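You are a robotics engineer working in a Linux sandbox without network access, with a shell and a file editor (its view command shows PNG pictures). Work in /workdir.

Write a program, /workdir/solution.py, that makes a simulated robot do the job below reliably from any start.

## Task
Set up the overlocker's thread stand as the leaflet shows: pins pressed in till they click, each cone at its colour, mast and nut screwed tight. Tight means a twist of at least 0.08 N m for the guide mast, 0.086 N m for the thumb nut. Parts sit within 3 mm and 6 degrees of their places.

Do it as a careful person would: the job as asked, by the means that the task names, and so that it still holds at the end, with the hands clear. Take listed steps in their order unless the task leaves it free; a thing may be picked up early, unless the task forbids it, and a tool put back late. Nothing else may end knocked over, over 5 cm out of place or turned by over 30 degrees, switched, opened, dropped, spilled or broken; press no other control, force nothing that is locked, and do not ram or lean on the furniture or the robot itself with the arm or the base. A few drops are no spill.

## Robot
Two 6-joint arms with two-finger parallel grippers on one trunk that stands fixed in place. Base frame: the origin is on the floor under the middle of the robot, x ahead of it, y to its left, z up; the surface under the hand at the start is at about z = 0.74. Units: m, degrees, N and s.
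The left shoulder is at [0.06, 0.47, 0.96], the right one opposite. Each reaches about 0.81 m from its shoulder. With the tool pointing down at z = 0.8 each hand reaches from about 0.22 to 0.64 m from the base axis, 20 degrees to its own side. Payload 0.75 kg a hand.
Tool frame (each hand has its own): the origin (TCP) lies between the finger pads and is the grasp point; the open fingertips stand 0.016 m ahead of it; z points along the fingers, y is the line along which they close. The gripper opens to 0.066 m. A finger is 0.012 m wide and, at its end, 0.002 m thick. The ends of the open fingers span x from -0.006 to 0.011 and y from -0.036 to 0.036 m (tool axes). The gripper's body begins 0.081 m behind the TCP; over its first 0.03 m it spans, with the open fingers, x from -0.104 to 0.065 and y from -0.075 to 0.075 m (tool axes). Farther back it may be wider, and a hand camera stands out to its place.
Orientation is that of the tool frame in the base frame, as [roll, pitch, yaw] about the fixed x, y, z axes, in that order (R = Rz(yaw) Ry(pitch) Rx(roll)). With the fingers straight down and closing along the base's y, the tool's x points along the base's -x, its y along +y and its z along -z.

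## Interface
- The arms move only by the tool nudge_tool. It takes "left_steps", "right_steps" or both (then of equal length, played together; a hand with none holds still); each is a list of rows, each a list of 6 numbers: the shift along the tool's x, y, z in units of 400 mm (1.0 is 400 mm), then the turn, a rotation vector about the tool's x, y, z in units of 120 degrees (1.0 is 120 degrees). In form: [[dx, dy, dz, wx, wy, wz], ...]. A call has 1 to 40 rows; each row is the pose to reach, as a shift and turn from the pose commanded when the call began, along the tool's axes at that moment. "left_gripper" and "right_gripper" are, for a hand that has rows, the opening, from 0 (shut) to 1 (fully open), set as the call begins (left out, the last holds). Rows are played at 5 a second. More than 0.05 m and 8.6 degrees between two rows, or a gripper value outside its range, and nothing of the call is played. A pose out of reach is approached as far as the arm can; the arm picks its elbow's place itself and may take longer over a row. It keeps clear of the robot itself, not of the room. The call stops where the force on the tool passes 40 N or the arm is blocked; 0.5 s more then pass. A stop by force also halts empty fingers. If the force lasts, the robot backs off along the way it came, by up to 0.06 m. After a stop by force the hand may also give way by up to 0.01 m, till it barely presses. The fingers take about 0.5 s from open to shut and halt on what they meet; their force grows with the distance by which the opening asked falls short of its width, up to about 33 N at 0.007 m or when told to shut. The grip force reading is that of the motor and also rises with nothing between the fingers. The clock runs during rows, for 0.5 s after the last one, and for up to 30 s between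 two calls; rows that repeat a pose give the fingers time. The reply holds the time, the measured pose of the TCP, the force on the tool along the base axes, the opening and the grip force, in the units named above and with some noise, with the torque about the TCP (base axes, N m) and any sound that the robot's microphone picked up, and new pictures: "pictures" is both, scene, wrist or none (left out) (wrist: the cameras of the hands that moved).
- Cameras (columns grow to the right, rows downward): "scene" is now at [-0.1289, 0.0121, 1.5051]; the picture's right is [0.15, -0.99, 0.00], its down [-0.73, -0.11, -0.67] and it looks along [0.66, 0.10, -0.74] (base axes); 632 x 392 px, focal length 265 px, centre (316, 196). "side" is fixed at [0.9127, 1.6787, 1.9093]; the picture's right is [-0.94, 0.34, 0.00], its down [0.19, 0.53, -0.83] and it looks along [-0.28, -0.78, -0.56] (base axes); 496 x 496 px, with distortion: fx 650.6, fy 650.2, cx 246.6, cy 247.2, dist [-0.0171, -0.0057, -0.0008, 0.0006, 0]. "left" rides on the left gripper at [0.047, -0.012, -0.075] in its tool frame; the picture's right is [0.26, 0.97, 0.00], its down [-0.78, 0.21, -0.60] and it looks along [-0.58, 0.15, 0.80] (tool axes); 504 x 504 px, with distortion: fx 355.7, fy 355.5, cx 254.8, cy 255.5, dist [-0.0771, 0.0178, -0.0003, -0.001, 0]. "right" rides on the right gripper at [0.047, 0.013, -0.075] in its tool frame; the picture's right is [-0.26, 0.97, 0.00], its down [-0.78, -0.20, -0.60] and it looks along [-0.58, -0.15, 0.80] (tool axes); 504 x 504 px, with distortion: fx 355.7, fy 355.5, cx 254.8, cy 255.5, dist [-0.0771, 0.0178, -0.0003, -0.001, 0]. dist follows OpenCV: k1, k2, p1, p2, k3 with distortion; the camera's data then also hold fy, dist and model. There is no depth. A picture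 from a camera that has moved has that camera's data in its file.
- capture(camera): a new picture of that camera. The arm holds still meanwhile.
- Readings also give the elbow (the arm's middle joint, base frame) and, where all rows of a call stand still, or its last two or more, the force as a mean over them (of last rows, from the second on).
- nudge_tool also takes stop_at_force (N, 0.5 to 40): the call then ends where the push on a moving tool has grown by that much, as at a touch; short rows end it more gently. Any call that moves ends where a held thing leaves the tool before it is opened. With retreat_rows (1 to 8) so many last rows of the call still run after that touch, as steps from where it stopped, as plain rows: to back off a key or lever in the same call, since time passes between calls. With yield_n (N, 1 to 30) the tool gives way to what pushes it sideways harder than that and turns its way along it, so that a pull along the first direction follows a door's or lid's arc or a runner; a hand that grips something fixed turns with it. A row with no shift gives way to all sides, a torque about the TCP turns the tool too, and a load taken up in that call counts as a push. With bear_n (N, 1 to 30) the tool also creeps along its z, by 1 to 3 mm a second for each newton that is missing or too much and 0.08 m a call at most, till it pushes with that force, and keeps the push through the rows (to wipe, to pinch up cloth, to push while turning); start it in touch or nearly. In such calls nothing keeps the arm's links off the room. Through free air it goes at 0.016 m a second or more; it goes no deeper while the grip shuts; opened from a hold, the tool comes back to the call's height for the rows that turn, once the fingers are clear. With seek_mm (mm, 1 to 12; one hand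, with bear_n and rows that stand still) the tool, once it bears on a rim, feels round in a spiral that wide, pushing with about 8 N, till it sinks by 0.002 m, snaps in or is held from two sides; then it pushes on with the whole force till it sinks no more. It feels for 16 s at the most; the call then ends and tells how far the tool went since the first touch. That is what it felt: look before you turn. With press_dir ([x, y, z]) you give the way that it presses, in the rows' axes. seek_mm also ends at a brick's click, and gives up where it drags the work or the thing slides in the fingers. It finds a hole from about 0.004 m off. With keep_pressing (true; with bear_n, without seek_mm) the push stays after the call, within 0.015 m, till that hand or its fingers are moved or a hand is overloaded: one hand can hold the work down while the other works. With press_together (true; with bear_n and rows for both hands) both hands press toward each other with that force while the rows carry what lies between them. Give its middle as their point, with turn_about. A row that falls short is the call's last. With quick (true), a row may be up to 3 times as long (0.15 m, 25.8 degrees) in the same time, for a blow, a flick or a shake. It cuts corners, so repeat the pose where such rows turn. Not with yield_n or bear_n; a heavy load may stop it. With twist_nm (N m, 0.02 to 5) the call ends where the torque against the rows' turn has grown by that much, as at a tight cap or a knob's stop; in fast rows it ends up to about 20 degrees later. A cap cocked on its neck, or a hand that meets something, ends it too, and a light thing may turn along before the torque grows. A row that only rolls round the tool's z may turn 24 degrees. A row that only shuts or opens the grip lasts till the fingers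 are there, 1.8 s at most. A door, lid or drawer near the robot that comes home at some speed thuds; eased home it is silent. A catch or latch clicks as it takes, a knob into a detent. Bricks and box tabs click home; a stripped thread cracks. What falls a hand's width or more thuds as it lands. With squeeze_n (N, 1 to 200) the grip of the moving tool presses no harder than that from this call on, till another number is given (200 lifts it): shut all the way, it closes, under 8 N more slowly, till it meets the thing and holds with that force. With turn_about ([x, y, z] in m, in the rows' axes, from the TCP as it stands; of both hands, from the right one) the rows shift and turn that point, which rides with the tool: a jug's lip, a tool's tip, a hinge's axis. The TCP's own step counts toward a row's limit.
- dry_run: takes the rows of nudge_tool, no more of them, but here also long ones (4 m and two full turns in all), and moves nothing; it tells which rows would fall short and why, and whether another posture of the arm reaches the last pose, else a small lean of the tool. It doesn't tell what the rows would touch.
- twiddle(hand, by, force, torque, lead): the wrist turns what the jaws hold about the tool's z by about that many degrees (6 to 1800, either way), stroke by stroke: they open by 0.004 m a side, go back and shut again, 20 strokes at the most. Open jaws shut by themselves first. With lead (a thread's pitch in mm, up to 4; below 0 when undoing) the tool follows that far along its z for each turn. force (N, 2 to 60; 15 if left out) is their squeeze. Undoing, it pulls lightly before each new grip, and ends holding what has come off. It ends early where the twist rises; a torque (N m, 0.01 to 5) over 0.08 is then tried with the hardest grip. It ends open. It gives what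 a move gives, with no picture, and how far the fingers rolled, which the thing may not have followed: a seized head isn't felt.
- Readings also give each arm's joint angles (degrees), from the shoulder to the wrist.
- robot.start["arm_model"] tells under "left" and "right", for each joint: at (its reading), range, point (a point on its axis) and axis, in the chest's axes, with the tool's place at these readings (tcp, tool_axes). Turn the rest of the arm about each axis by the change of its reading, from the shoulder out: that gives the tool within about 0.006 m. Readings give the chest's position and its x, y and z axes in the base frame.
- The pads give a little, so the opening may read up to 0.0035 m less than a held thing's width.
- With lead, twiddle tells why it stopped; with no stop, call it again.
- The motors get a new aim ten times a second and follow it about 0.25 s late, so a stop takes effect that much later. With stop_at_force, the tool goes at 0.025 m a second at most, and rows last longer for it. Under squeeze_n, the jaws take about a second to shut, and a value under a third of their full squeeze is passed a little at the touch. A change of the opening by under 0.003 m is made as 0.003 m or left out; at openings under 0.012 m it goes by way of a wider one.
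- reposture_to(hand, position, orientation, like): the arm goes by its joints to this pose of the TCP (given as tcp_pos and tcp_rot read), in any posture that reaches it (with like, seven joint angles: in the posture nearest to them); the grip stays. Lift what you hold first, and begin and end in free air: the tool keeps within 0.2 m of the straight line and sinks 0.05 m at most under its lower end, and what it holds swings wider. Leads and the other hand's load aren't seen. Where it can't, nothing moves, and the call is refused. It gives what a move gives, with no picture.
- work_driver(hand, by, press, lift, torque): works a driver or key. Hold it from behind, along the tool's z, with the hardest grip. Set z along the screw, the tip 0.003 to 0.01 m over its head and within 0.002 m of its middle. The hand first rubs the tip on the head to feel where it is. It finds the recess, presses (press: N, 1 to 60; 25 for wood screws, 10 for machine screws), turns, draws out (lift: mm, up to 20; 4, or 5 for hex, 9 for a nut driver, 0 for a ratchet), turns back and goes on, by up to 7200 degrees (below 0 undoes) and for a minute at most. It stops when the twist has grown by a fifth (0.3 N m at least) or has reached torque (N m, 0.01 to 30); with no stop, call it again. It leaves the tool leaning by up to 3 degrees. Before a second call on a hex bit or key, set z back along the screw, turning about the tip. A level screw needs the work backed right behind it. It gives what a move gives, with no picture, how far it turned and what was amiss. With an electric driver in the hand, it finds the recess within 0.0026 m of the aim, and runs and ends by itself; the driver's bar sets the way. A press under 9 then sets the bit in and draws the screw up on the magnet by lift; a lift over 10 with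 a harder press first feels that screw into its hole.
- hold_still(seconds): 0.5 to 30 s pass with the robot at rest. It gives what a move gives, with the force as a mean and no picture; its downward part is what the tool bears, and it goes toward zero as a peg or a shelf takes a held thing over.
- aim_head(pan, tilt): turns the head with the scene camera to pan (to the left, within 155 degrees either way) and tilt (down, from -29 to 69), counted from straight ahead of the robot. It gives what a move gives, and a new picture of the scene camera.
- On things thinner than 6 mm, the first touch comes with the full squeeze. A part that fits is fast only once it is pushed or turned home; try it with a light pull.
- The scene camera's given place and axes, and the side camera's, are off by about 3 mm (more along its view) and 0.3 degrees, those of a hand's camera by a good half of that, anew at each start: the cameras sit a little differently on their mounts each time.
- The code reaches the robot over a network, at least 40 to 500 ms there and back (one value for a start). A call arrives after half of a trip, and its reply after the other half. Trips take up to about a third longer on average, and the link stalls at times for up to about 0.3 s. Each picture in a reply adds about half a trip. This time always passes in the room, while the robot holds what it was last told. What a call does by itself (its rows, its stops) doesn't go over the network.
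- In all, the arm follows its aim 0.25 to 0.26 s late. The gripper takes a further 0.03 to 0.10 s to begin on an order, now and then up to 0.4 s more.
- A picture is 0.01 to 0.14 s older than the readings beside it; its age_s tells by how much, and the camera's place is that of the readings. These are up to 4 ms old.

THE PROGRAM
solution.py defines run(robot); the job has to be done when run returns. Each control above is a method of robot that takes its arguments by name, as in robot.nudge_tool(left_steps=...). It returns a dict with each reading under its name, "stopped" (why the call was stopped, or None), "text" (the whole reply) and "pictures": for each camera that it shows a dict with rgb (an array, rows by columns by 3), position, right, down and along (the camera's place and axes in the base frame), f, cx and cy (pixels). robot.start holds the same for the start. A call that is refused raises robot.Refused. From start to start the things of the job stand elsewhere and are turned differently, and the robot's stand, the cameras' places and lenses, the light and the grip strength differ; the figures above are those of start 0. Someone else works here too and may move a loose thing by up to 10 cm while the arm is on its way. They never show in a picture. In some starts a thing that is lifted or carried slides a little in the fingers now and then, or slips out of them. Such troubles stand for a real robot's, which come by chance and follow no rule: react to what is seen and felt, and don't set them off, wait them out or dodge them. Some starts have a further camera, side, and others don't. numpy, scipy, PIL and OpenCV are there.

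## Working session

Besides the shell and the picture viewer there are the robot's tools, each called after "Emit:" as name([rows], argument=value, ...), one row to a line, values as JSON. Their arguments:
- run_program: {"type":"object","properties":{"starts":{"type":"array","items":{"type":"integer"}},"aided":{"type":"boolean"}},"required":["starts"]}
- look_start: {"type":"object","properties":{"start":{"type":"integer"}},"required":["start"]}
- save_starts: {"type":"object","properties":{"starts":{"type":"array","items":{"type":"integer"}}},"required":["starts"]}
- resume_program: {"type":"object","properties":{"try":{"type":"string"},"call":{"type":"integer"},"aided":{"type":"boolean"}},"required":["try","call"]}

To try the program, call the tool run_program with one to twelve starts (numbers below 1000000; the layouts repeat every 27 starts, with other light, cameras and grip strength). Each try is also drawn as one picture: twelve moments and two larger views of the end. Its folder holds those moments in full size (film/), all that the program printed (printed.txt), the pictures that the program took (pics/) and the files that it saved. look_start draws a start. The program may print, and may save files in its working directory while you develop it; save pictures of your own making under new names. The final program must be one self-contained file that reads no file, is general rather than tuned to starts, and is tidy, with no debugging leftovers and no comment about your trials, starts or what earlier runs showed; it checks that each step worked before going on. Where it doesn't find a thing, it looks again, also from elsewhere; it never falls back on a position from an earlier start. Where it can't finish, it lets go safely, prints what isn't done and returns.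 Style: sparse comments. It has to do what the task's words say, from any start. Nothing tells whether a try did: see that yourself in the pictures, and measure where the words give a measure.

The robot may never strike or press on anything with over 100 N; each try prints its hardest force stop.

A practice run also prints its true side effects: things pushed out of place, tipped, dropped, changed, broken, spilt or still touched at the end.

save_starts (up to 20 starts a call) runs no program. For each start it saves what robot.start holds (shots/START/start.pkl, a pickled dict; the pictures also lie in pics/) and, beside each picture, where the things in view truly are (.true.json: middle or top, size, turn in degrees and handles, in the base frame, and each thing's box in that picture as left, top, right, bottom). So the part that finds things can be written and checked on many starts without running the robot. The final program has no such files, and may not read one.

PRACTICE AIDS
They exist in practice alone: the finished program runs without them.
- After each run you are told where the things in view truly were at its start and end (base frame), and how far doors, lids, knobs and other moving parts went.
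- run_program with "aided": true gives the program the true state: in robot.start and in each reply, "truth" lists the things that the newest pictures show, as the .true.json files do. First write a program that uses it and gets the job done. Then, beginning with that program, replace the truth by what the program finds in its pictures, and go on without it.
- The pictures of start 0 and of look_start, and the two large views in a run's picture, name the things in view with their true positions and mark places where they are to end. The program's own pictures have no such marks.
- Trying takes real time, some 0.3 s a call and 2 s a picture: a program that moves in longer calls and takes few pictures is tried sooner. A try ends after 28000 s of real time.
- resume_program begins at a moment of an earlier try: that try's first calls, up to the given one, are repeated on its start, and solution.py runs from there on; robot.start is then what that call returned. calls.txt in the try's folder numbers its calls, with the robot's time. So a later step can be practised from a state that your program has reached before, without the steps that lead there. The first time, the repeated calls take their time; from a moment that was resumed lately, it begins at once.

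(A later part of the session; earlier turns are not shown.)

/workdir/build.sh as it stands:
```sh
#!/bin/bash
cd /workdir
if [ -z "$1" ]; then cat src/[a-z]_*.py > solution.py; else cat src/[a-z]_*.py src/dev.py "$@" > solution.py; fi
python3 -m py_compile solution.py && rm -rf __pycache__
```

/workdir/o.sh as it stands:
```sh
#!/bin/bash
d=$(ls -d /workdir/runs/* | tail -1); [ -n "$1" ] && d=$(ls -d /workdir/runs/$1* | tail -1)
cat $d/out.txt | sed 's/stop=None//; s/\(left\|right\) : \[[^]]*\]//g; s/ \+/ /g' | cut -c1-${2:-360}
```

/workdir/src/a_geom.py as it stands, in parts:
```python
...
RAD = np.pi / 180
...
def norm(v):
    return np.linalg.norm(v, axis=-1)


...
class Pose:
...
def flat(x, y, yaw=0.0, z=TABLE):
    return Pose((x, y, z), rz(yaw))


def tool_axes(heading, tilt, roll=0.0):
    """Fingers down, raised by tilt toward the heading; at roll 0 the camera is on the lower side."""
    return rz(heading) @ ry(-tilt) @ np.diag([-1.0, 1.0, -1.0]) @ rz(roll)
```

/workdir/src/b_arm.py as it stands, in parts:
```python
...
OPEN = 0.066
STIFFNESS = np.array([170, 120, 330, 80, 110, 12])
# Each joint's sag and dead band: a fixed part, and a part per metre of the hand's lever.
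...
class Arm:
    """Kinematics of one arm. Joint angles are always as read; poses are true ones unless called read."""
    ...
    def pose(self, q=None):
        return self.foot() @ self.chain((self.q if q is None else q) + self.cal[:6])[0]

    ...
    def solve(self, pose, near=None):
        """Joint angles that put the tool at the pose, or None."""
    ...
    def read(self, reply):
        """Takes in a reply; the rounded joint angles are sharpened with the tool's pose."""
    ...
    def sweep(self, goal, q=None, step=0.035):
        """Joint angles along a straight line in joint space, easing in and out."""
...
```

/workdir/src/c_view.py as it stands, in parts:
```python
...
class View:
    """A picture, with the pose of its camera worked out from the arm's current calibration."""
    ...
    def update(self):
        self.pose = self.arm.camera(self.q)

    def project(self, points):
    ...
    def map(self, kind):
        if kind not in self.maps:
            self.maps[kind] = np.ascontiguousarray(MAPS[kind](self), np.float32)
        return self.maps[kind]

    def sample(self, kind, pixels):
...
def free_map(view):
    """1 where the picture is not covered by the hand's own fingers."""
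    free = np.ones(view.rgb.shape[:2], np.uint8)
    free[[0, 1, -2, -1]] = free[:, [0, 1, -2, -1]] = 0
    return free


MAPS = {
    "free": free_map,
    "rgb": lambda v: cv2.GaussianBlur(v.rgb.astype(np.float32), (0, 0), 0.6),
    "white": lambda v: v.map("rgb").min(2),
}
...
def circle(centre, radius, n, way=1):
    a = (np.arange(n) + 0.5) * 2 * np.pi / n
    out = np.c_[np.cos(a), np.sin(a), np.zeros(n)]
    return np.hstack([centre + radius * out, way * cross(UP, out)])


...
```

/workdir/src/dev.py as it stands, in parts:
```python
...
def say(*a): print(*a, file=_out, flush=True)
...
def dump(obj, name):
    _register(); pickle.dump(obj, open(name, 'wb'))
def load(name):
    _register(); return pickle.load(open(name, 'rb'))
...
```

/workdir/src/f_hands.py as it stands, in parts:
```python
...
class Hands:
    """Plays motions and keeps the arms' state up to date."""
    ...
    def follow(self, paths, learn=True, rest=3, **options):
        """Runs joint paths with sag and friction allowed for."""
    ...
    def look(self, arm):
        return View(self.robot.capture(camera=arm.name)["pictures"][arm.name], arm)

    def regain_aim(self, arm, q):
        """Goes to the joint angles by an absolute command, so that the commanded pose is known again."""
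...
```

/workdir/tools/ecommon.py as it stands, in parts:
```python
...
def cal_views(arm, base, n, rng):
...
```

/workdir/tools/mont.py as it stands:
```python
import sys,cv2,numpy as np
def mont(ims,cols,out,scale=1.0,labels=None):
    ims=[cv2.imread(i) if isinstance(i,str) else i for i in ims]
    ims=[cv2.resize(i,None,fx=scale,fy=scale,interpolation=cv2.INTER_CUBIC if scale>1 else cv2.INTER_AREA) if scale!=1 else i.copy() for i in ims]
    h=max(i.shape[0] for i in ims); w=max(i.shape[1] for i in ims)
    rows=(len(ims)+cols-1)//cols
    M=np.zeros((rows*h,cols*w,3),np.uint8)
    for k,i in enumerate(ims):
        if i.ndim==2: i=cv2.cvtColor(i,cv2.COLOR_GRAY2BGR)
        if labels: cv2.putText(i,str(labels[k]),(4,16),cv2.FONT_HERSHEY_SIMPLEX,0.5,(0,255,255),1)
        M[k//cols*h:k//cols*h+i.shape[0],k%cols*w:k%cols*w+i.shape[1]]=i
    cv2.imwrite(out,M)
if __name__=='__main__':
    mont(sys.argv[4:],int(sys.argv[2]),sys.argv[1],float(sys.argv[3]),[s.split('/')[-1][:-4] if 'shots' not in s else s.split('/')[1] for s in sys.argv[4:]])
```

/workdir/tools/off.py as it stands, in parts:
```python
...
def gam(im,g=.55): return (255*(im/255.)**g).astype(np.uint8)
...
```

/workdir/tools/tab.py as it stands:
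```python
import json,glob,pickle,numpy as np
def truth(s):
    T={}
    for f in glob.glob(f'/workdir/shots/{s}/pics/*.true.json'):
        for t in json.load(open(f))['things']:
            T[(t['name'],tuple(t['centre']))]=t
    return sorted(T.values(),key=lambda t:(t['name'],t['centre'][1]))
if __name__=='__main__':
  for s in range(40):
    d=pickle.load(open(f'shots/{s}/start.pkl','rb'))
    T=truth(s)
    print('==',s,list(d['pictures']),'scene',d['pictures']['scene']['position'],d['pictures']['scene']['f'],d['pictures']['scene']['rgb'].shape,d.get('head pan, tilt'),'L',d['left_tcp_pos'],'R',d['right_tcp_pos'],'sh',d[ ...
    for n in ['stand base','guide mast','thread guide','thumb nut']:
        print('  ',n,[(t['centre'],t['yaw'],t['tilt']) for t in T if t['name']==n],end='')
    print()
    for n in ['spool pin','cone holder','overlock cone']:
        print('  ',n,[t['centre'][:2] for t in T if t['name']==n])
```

```bash
cd /workdir; ./o.sh "" 220
```

```text
ready [345.36 -42.34 762.92] t=73.5 F=[3.5, 6.1, -5.4] M=[-0.12, 0.0, -0.04] op=0.0 gf=25.1 [('stand base', [0.416, 0.091, 0.756], -89.0, 0)]
0 [ 5.6 -4.09 -0.32] [-14.5 -11.2 3.5] [-0.33 0.06 -0.08 -0.04 0.19 -0.08] None (array([416.73, 90.89, 740. ]), np.float64(-88.60555366713453), [('stand base', [0.416, 0.091, 0.756], -89.0, 0)])
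1 [ 6.58 -3.65 0.93] [-7.6 7.7 -6.1] [-0.78 0. -0.06 -0.02 0.05 -0.32] None 
2 [3.36 0.98 3.5 ] [-4.4 11.8 -7.7] [-0.85 -0.08 -0.22 -0.31 0.14 -0.25] None 
3 [ 2.05 -0.07 1.3 ] [-9.2 0.5 -5.5] [-0.93 -0.11 -0.26 -0.47 0.13 -0.12] None (array([426.1 , 91.86, 740. ]), np.float64(-79.60555366713453), [('stand base', [0.435, 0.094, 0.756], -81.0, 0)])
4 [-0.05 -1.81 -2.26] [-15.1 -8.9 4.6] [-1. -0.03 -0.21 -0.33 0.13 -0.27] None 
5 [-4.17 1.89 -2.05] [-15.1 -10. 5.6] [-0.82 0.02 -0.12 -0.06 -0.03 -0.47] None 
6 [-1.09 -0.15 -1.35] [-16. -10.7 4.8] [-0.79 0.08 -0.13 0.11 0.05 -0.57] None (array([435.2 , 94.28, 740. ]), np.float64(-70.60555366713453), [('stand base', [0.451, 0.098, 0.756], -75.0, 0)])
7 [-0.17 -0.38 -0.38] [-15. -10.6 4.4] [-0.78 0.08 -0.07 -0.11 0. -0.3 ] None 
8 [ 0.08 0.23 -0.26] [-15.7 -10.3 6. ] [-0.8 0.1 -0.08 0.07 -0.06 -0.48] None 
9 [-0.37 0.97 -0.44] [-15.8 -11.9 5.7] [-0.76 0.15 -0.11 0.09 -0.13 -0.33] None (array([443.81, 98.09, 740. ]), np.float64(-61.60555366713453), [('stand base', [0.465, 0.104, 0.756], -69.0, 0)])
10 [-0.1 0.8 -1.07] [-15.9 -10.5 5.2] [-0.73 0.26 -0.22 0.05 -0.1 -0.2 ] None 
11 [-0.4 0.45 -1.19] [-19.2 -13.6 4.2] [-0.66 0.37 -0.33 -0.23 0.01 0.15] None 
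12 [-0.61 0.11 -0.82] [-18.3 -13.9 3.7] [-0.68 0.4 -0.33 0.12 0.02 -0.2 ] None (array([451.71, 103.21, 740. ]), np.float64(-52.60555366713454), [('stand base', [0.481, 0.111, 0.756], -63.0, 0)])
13 [0.57 0. 0.42] [-19.1 -15.1 3.8] [-0.72 0.4 -0.36 0.25 0.02 -0.33] None 
14 [0.71 0.17 1.01] [-21. -15.3 3.9] [-0.74 0.37 -0.36 0.32 -0.03 -0.4 ] None 
15 [0.7 0.87 1.91] [-20.1 -15.5 3.6] [-0.72 0.27 -0.31 0.27 -0.22 -0.37] None (array([458.72, 109.5 , 740. ]), np.float64(-43.605553667134544), [('stand base', [0.494, 0.12, 0.756], -57.0, 0)])
16 [1.83 0.96 0.56] [-21.1 -16.6 3.9] [-0.72 0.4 -0.6 0.11 -0.17 -0.24] None 
17 [-0.72 -0.03 1.15] [-20.6 -16.5 4. ] [-0.7 0.27 -0.44 0.17 -0.2 -0.39] None 
18 [-0.93 0.31 -1.23] [-24.3 -18.9 3.4] [-0.66 0.25 -0.27 0.18 -0.38 -0.41] None (array([464.66, 116.8 , 740. ]), np.float64(-34.60555366713453), [('stand base', [0.508, 0.132, 0.756], -50.0, 0)])
19 [-1.57 0.06 -0.08] [-25.8 -20.1 3.6] [-0.6 0.05 0.13 0.18 -0.59 -0.34] None 
unreach
end [534.41 -31.24 814.47] t=98.2 F=[15.7, 13.8, -4.8] M=[-0.08, 0.05, 0.04] op=0.0 gf=25.2 [('stand base', [0.513, 0.136, 0.756], -48.0, 0)]
```

```bash
cd /workdir
cat > /tmp/t1.py <<'EOF'
import sys; sys.path.insert(0,'/workdir/tools')
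from off import *
V=load('runs/020_start0/V.pkl')
print([(t,[(v.arm.name,v.opening) for v in vs]) for t,vs,_ in V])
def finger(op,s):
    P=[]
    for z,x0,x1,y0,y1 in ((.016,-.001,.009,0,.002),(-.03,-.022,.02,.005,.02),(-.042,-.029,.028,.006,.026),(-.06,-.029,.028,.006,.03)):
        P+=[(x,s*(op/2+y),z) for x in (x0,x1) for y in (y0,y1)]
    return np.array(P)
ims=[]
for t,vs,_ in V:
    for v in vs:
        im=gam(v.rgb[:,:,::-1]).copy(); T=v.arm.pose(v.q)
        for s in (1,-1):
            F=finger(v.opening,s)
            for k in range(3):
                u=v.project(T(F[4*k:4*k+8])); cv2.polylines(im,[cv2.convexHull(u.round().astype(np.int32))],True,(0,255,0))
        ims.append(im)
mont([ims[i] for i in (0,2,3,4,5,8)],3,'v/a.png')
EOF
python3 /tmp/t1.py
```

```text
[('pre', [('left', 0.0351)]), ('at', [('left', 0.0351)]), ('grip', [('left', 0.012)]), ('hover', [('left', 0.012), ('right', 0.066)]), ('open', [('left', 0.0402), ('right', 0.066)]), ('back', [('left', 0.0402), ('right', 0.066)]), ('pre', [('left', 0.0222)]), ('at', [('left', 0.0219)]), ('grip', [('left', 0.0048)]), ('hover', [('left', 0.0036), ('right', 0.066)]), ('done', [('left', 0.03), ('right', 0.066)]), ('pre', [('left', 0.0219)]), ('at', [('left', 0.0219)]), ('grip', [('left', 0.0063)]), ('hover', [('left', 0.0), ('right', 0.066)]), ('done', [('left', 0.03), ('right', 0.066)])]
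```

View /workdir/v/a.png

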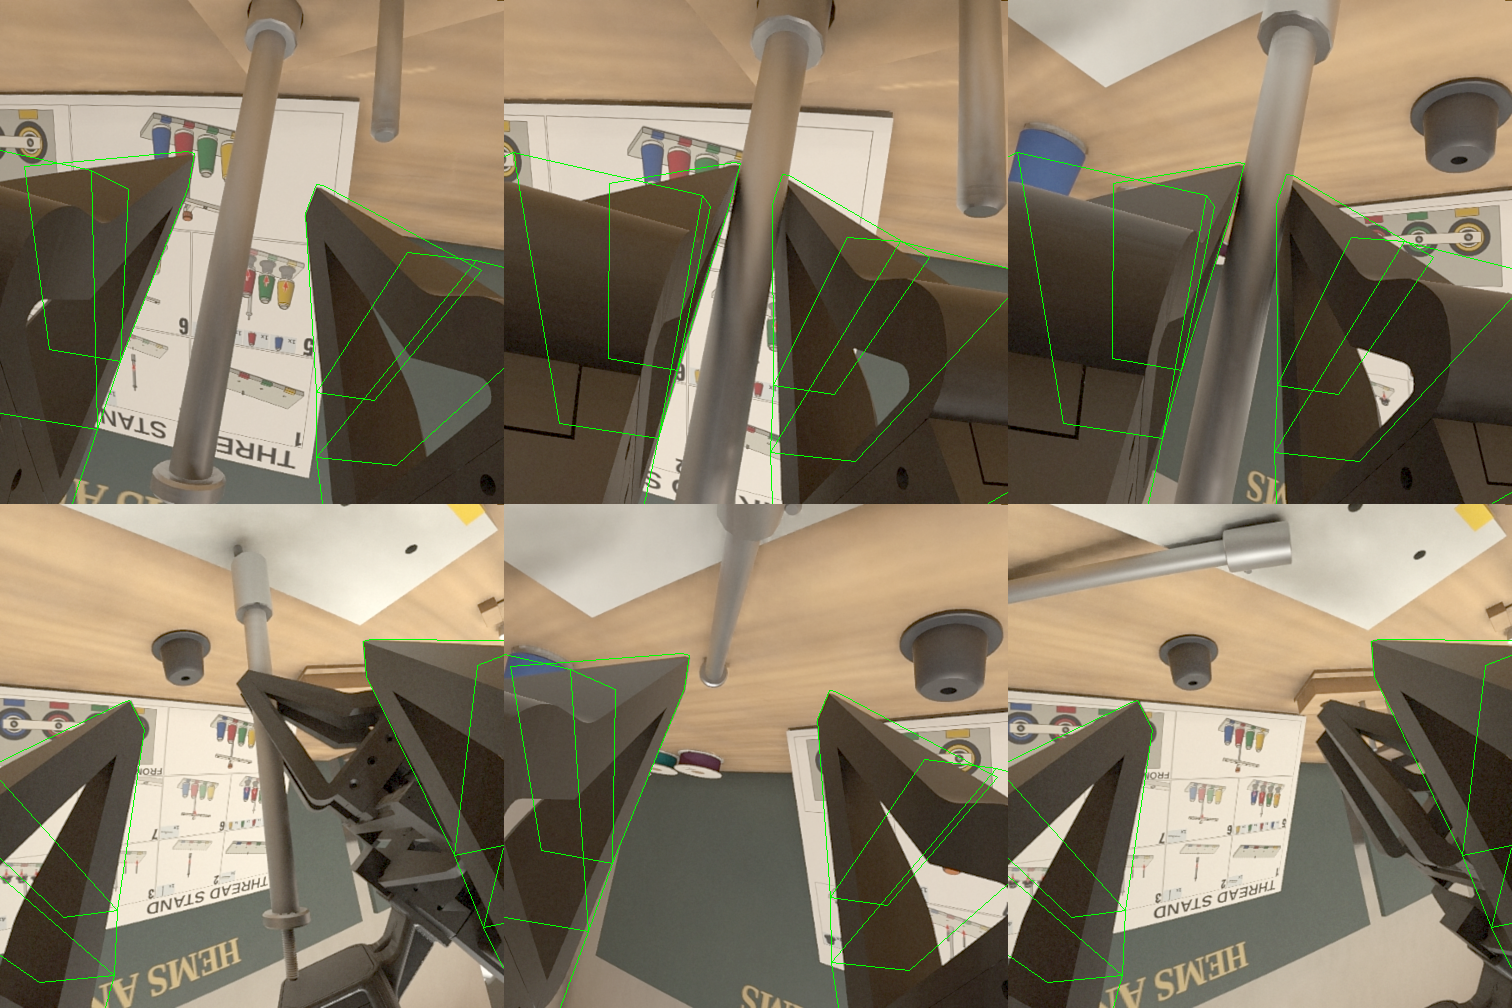

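```bash
cd /workdir; cat > /tmp/t2.py <<'EOF'
import sys; sys.path.insert(0,'/workdir/tools')
from off import *
d=load('runs/009_start0/views.pkl')
print(type(d), len(d))
V=d[0] if isinstance(d,(tuple,list)) else d['V']
print({k:(len(v) if isinstance(v,list) else 1) for k,v in V.items()})
ims=[]
for k,v in V.items():
    if 'guide' in str(k) or 'rack' in str(k) or 'pin' in str(k):
        for w in (v if isinstance(v,list) else [v]): ims.append(gam(w.rgb[:,:,::-1],.8)); print(k)
mont(ims[:6],3,'v/a.png')
EOF
python3 /tmp/t2.py
```

```text
<class 'tuple'> 4
{'grip': 5, 'gripT': 5, 'fingR': 6, 'fingL': 6, 'holder': 2, 'nut': 2, 'cone': 2, 'guide': 3, 'rack': 4, 'stud': 1}
guide
guide
guide
rack
rack
rack
rack
```

View /workdir/v/a.png

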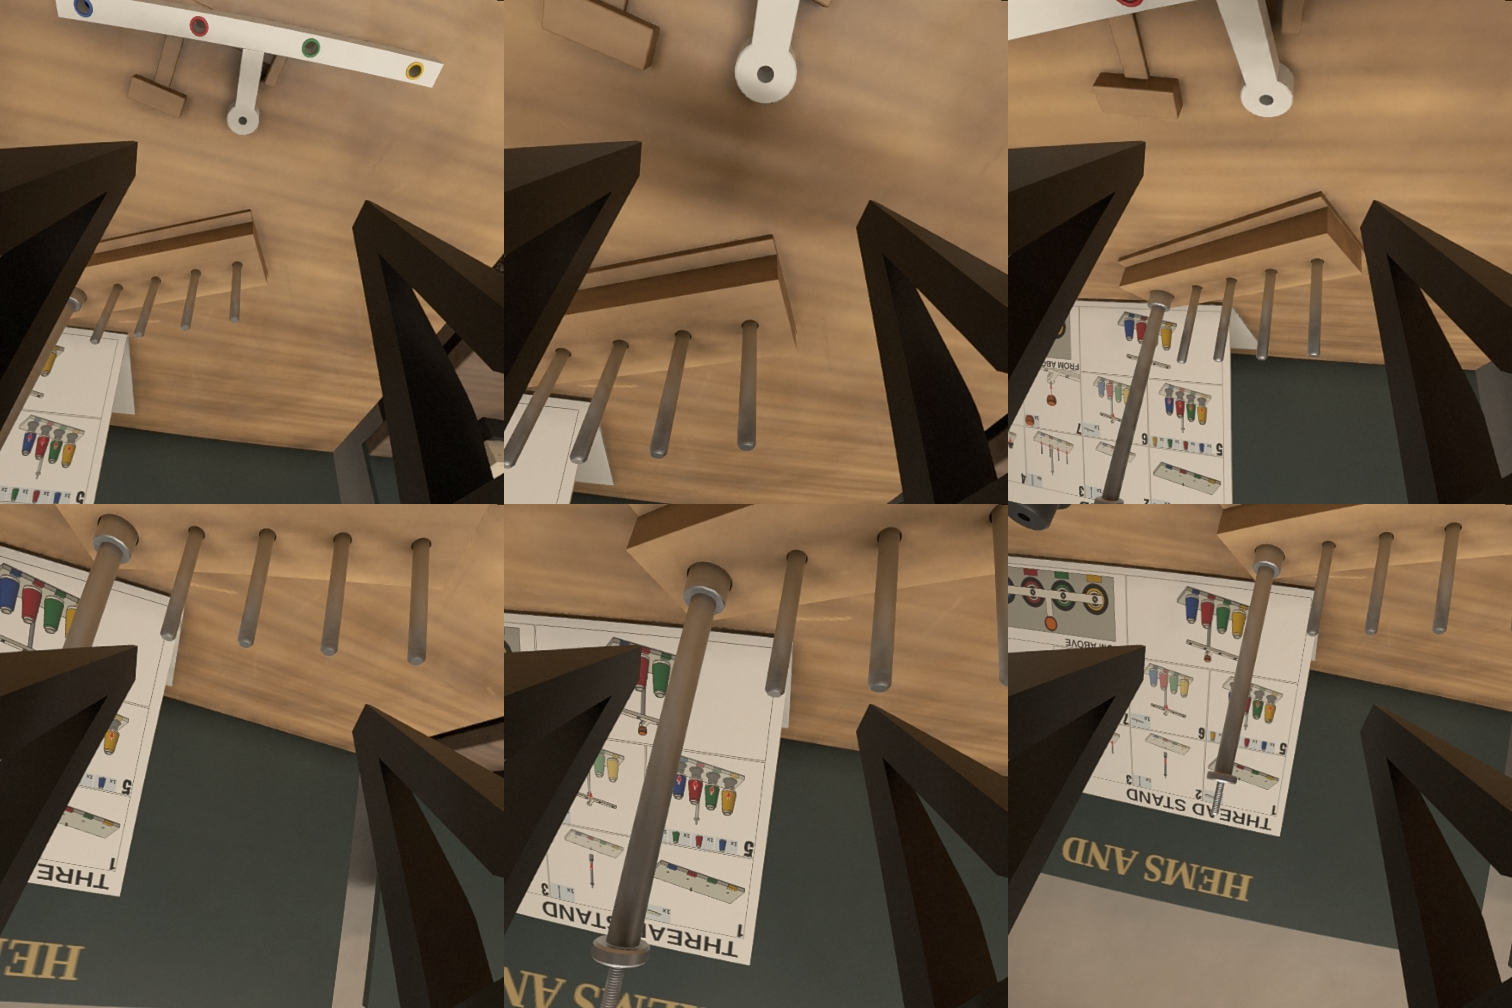

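```bash
cd /workdir; python3 - <<'EOF'
s=open('src/c_view.py').read()
s=s.replace('''    free = np.ones(view.rgb.shape[:2], np.uint8)
    free[[0, 1, -2, -1]] = free[:, [0, 1, -2, -1]] = 0
    return free
''','''    free = np.ones(view.rgb.shape[:2], np.uint8)
    tool = view.arm.pose(view.q)
    for side in (1, -1):
        outline = view.project(tool((FINGER[:12] + [0, view.opening / 2, 0]) * [1, side, 1]))
        border, foot = len(free) * (0.5 + 0.6 * side), view.project(tool([0.02, side * (view.opening / 2 + 0.005), -0.06]))
        outline = np.vstack([outline, foot, [border, outline[8:, 1].min()], [border, 2 * len(free)]])
        cv2.fillConvexPoly(free, cv2.convexHull(outline.round().astype(np.int32)), 0)
    return cv2.erode(free, np.ones((7, 7), np.uint8), borderValue=0)
''')
open('src/c_view.py','w').write(s)
s=open('src/b_arm.py').read()
s=s.replace('''STIFFNESS =''','''PAD = np.array([0.004, 0.0, 0.0135])
# Corners of a finger, with y counted from its tip; then the hand's body as boxes.
FINGER = np.array([(x, y, z) for z, xs, ys in ((0.016, (-0.001, 0.009), (0, 0.002)), (-0.03, (-0.022, 0.02), (0.005, 0.02)),
                                               (-0.042, (-0.029, 0.028), (0.006, 0.026)), (-0.075, (-0.029, 0.028), (0.006, 0.03)))
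                   for x in xs for y in ys])
BODY = np.array([[(-0.024, -0.075, -0.1), (0.024, 0.075, -0.072)], [(0.02, -0.028, -0.1), (0.066, 0.028, -0.066)],
                 [(-0.116, -0.028, -0.14), (-0.02, 0.028, -0.092)], [(-0.04, -0.032, -0.23), (0.03, 0.032, -0.09)]])
STIFFNESS =''')
open('src/b_arm.py','w').write(s)
EOF
cat > /tmp/t3.py <<'EOF'
import sys; sys.path.insert(0,'/workdir/tools')
from off import *
V=load('runs/020_start0/V.pkl')
vs=[v for _,w,_ in V for v in w]
ims=[(gam(v.rgb[:,:,::-1])*(.55+.45*v.map('free')[...,None])).astype(np.uint8) for v in (vs[0],vs[2],vs[4],vs[-3])]
st=pickle.load(open('shots/0/start.pkl','rb'))
arms=[Arm(n,st) for n in('left','right')]
SURVEY=[(0.27,0.20,1.14,-45,0),(0.25,0.33,1.12,-50,-22),(0.27,0.40,1.12,-5,-20),(0.30,0.36,1.14,-10,0),(0.38,0.50,1.06,-40,15),(0.40,0.17,1.06,15,15)]
gx,gy=np.meshgrid(np.arange(.85,.1,-.003),np.arange(.75,-.75,-.003),indexing='ij')
P=np.stack([gx,gy,0*gx+.76],-1); n=0*gx
for a in arms:
    for x,y,z,h,t in SURVEY:
        q=a.solve(Pose([x,y*a.side,z],tool_axes(h*a.side*RAD,t*RAD)))
        print(a.name,None if q is None else q/RAD)
        if q is None: continue
        a.q=q; v=View(st['pictures'][a.name],a); n+=v.sample('free',v.project(P))>.5
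im=cv2.applyColorMap((np.minimum(n,6)*42).astype(np.uint8),cv2.COLORMAP_JET)
for s in range(27):
    for t in truth(s): cv2.circle(im,(int((.75-t['centre'][1])/.003),int((.85-t['centre'][0])/.003)),1,(255,255,255),-1)
mont([cv2.resize(np.hstack(ims),None,fx=.5,fy=.5),cv2.resize(im,None,fx=2,fy=2)],1,'v/a.png')
EOF
python3 /tmp/t3.py
```

```text
left [ 52.13  -1.33  76.12  -0.   105.21   7.13]
left None
left [ 15.28 -12.85  94.77   3.95 117.74  11.51]
left [ 24.62 -16.18  91.64  -0.   104.53  14.62]
left [-12.72 -13.54 105.91  12.12  78.66 -54.18]
left [ 47.22  13.38  73.73 -13.27  85.88  62.36]
right [ 52.13  -1.33  76.12   0.   105.21   7.13]
right None
right [ 15.28 -12.85  94.77   3.95 117.74  11.51]
right [ 24.62 -16.18  91.64   0.   104.53  14.62]
right [-12.72 -13.54 105.91  12.12  78.66 -54.18]
right [ 47.22  13.38  73.73 -13.27  85.88  62.36]
```

View /workdir/v/a.png

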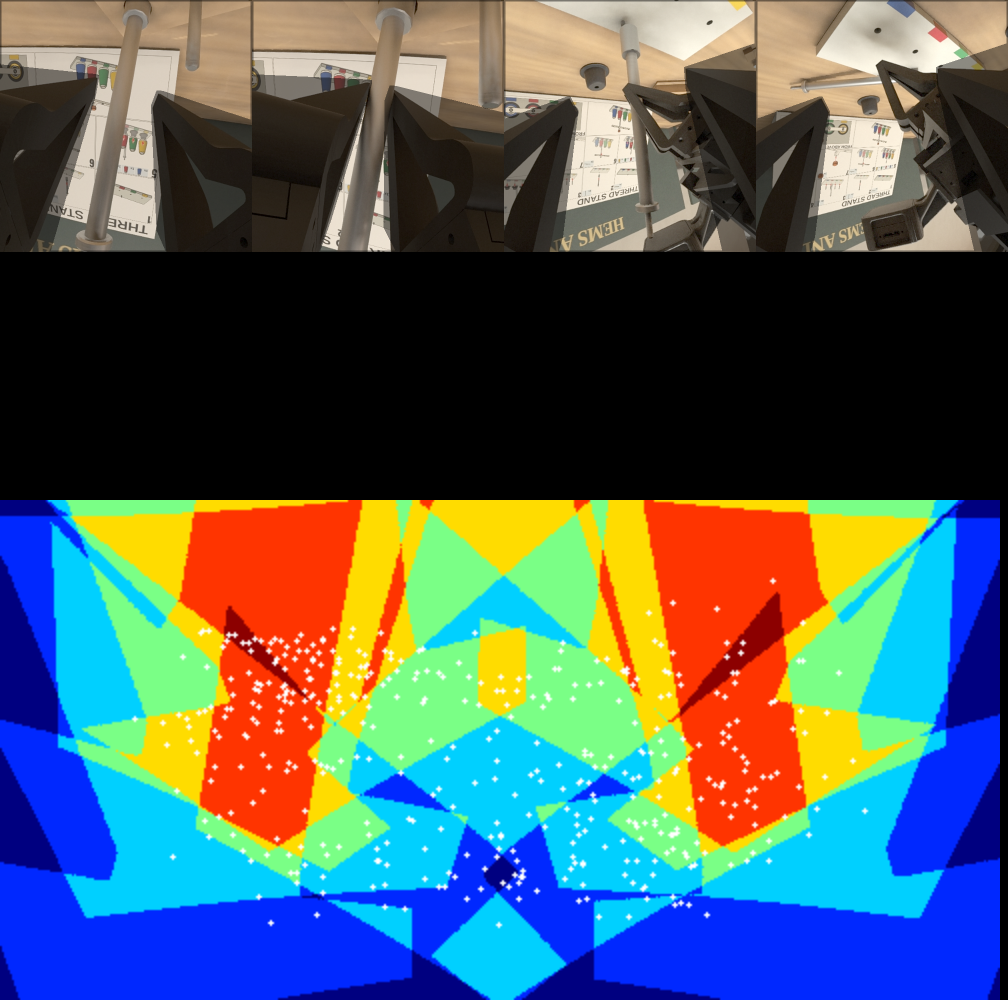

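```bash
cd /workdir; cat > /tmp/t3.py <<'EOF'
import sys; sys.path.insert(0,'/workdir/tools')
from off import *
st=pickle.load(open('shots/0/start.pkl','rb'))
arms=[Arm(n,st) for n in('left','right')]; a=arms[0]
gx,gy=np.meshgrid(np.arange(.76,.19,-.015),np.arange(.63,-.631,-.015),indexing='ij')
P=np.stack([gx,gy,0*gx+.76],-1)
v=View(st['pictures']['left'],a); v.map('free')
def cov(q):
    v.q=q; v.update(); d=norm(P-v.pose.p); el=(v.pose.p[2]-.76)/d
    w=(v.sample('free',v.project(P))>.5)*(v.sample('free',v.project(P+[0,0,.04]))>.5)*np.minimum(1,(.5/d)**2)*np.clip((el-.35)/.25,0,1)
    return w+w[:,::-1]
rng=np.random.default_rng(0); C=[]
while len(C)<6000:
    x,y,z,h,t,r=rng.uniform([.2,.17,1.06,-70,-20,-100],[.45,.55,1.2,50,35,100])
    q=a.solve(Pose([x,y,z],tool_axes(h*RAD,t*RAD,r*RAD)))
    if q is None or q[4]>112*RAD or q[4]<25*RAD or abs(q[3])>50*RAD or abs(q[5])>120*RAD or q[2]<50*RAD or q[1]<-40*RAD: continue
    q=(q/RAD).round()*RAD
    if a.pose(q)(BODY[2].mean(0))[1]<.14: continue
    C.append((q,cov(q)))
A=np.array([c[1] for c in C]); wt=np.where((np.abs(gy)>.5)&((gx>.68)|(gx<.25)),.3,1)*np.where(np.abs(gy)<.25,1.5,1)
best=None
for trial in range(6):
    S=list(rng.integers(len(C),size=5))
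    for it in range(20):
        k=it%5; rest=sum(A[s] for j,s in enumerate(S) if j!=k)
        sc=(np.exp(-(A+rest)*.9)*wt).sum((1,2)); S[k]=int(sc.argmin())
    if best is None or sc.min()<best[0]: best=(sc.min(),list(S))
S=best[1]
import itertools
q0=a.q
S=min(itertools.permutations(S),key=lambda p:sum(np.abs(x-y).max() for x,y in zip([q0]+[C[s][0] for s in p[:-1]],[C[s][0] for s in p])))
for s in S: print((C[s][0]/RAD).round().astype(int).tolist(),a.pose(C[s][0]).p)
n=sum(A[s] for s in S); print(best[0],n.min(),np.percentile(n,[1,10,50]))
im=cv2.applyColorMap((np.minimum(n,6)*42).astype(np.uint8),cv2.COLORMAP_JET)
cv2.imwrite('v/a.png',cv2.resize(im,None,fx=6,fy=6,interpolation=0))
EOF
python3 /tmp/t3.py
```

```text
[66, -23, 94, -7, 80, 114] [0.21 0.19 1.18]
[34, 9, 70, 15, 110, 19] [0.34 0.22 1.11]
[-6, -7, 97, 6, 108, -30] [0.32 0.48 1.08]
[-10, -39, 105, 1, 99, -99] [0.24 0.5  1.16]
[-19, -40, 115, 2, 86, -101] [0.26 0.53 1.12]
358.5586920449047 0.014189929098347829 [0.81 1.58 3.04]
```

```bash
cd /workdir; df -h . | tail -1; du -sh runs; cat > tools/e17.py <<'EOF'
SURVEY = np.array([[47, 13, 74, -13, 86, 62], [66, -23, 94, -7, 80, 114], [34, 9, 70, 15, 110, 19], [-6, -7, 97, 6, 108, -30],
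                   [-10, -39, 105, 1, 99, -99], [-19, -40, 115, 2, 86, -101]])[[5, 4, 3, 2, 0, 1]] * RAD
def main(robot):
    H = Hands(robot); V = []; T = {}
    for a in H.arms: H.regain_aim(a, SURVEY[0])
    for k, q in enumerate(SURVEY):
        if k: H.follow({a: a.sweep(q) for a in H.arms})
        V += [H.look(a) for a in H.arms]
    for l in robot.log:
        for t in l['reply'].get('truth', []): T[(t['name'], tuple(t['centre']))] = t
    B = [t for t in T.values() if t['name'] == 'stand base'][0]
    base = flat(*B['centre'][:2], B['yaw'] * RAD)
    rng = np.random.default_rng(0)
    Q = {a: cal_views(a, base, 4, rng)[::-1] for a in H.arms}
    for k in range(4):
        H.follow({a: a.sweep(Q[a][k]) for a in H.arms})
        V += [H.look(a) for a in H.arms]
    dump((H.arms, V, list(T.values()), H.reply), 'survey.pkl')
    say(H.reply['clock'])
    robot.log = []
EOF
./build.sh tools/ecommon.py tools/e17.py
```

```text
/dev/vda        252G  2.2G   79G   3% /
611M	runs
```

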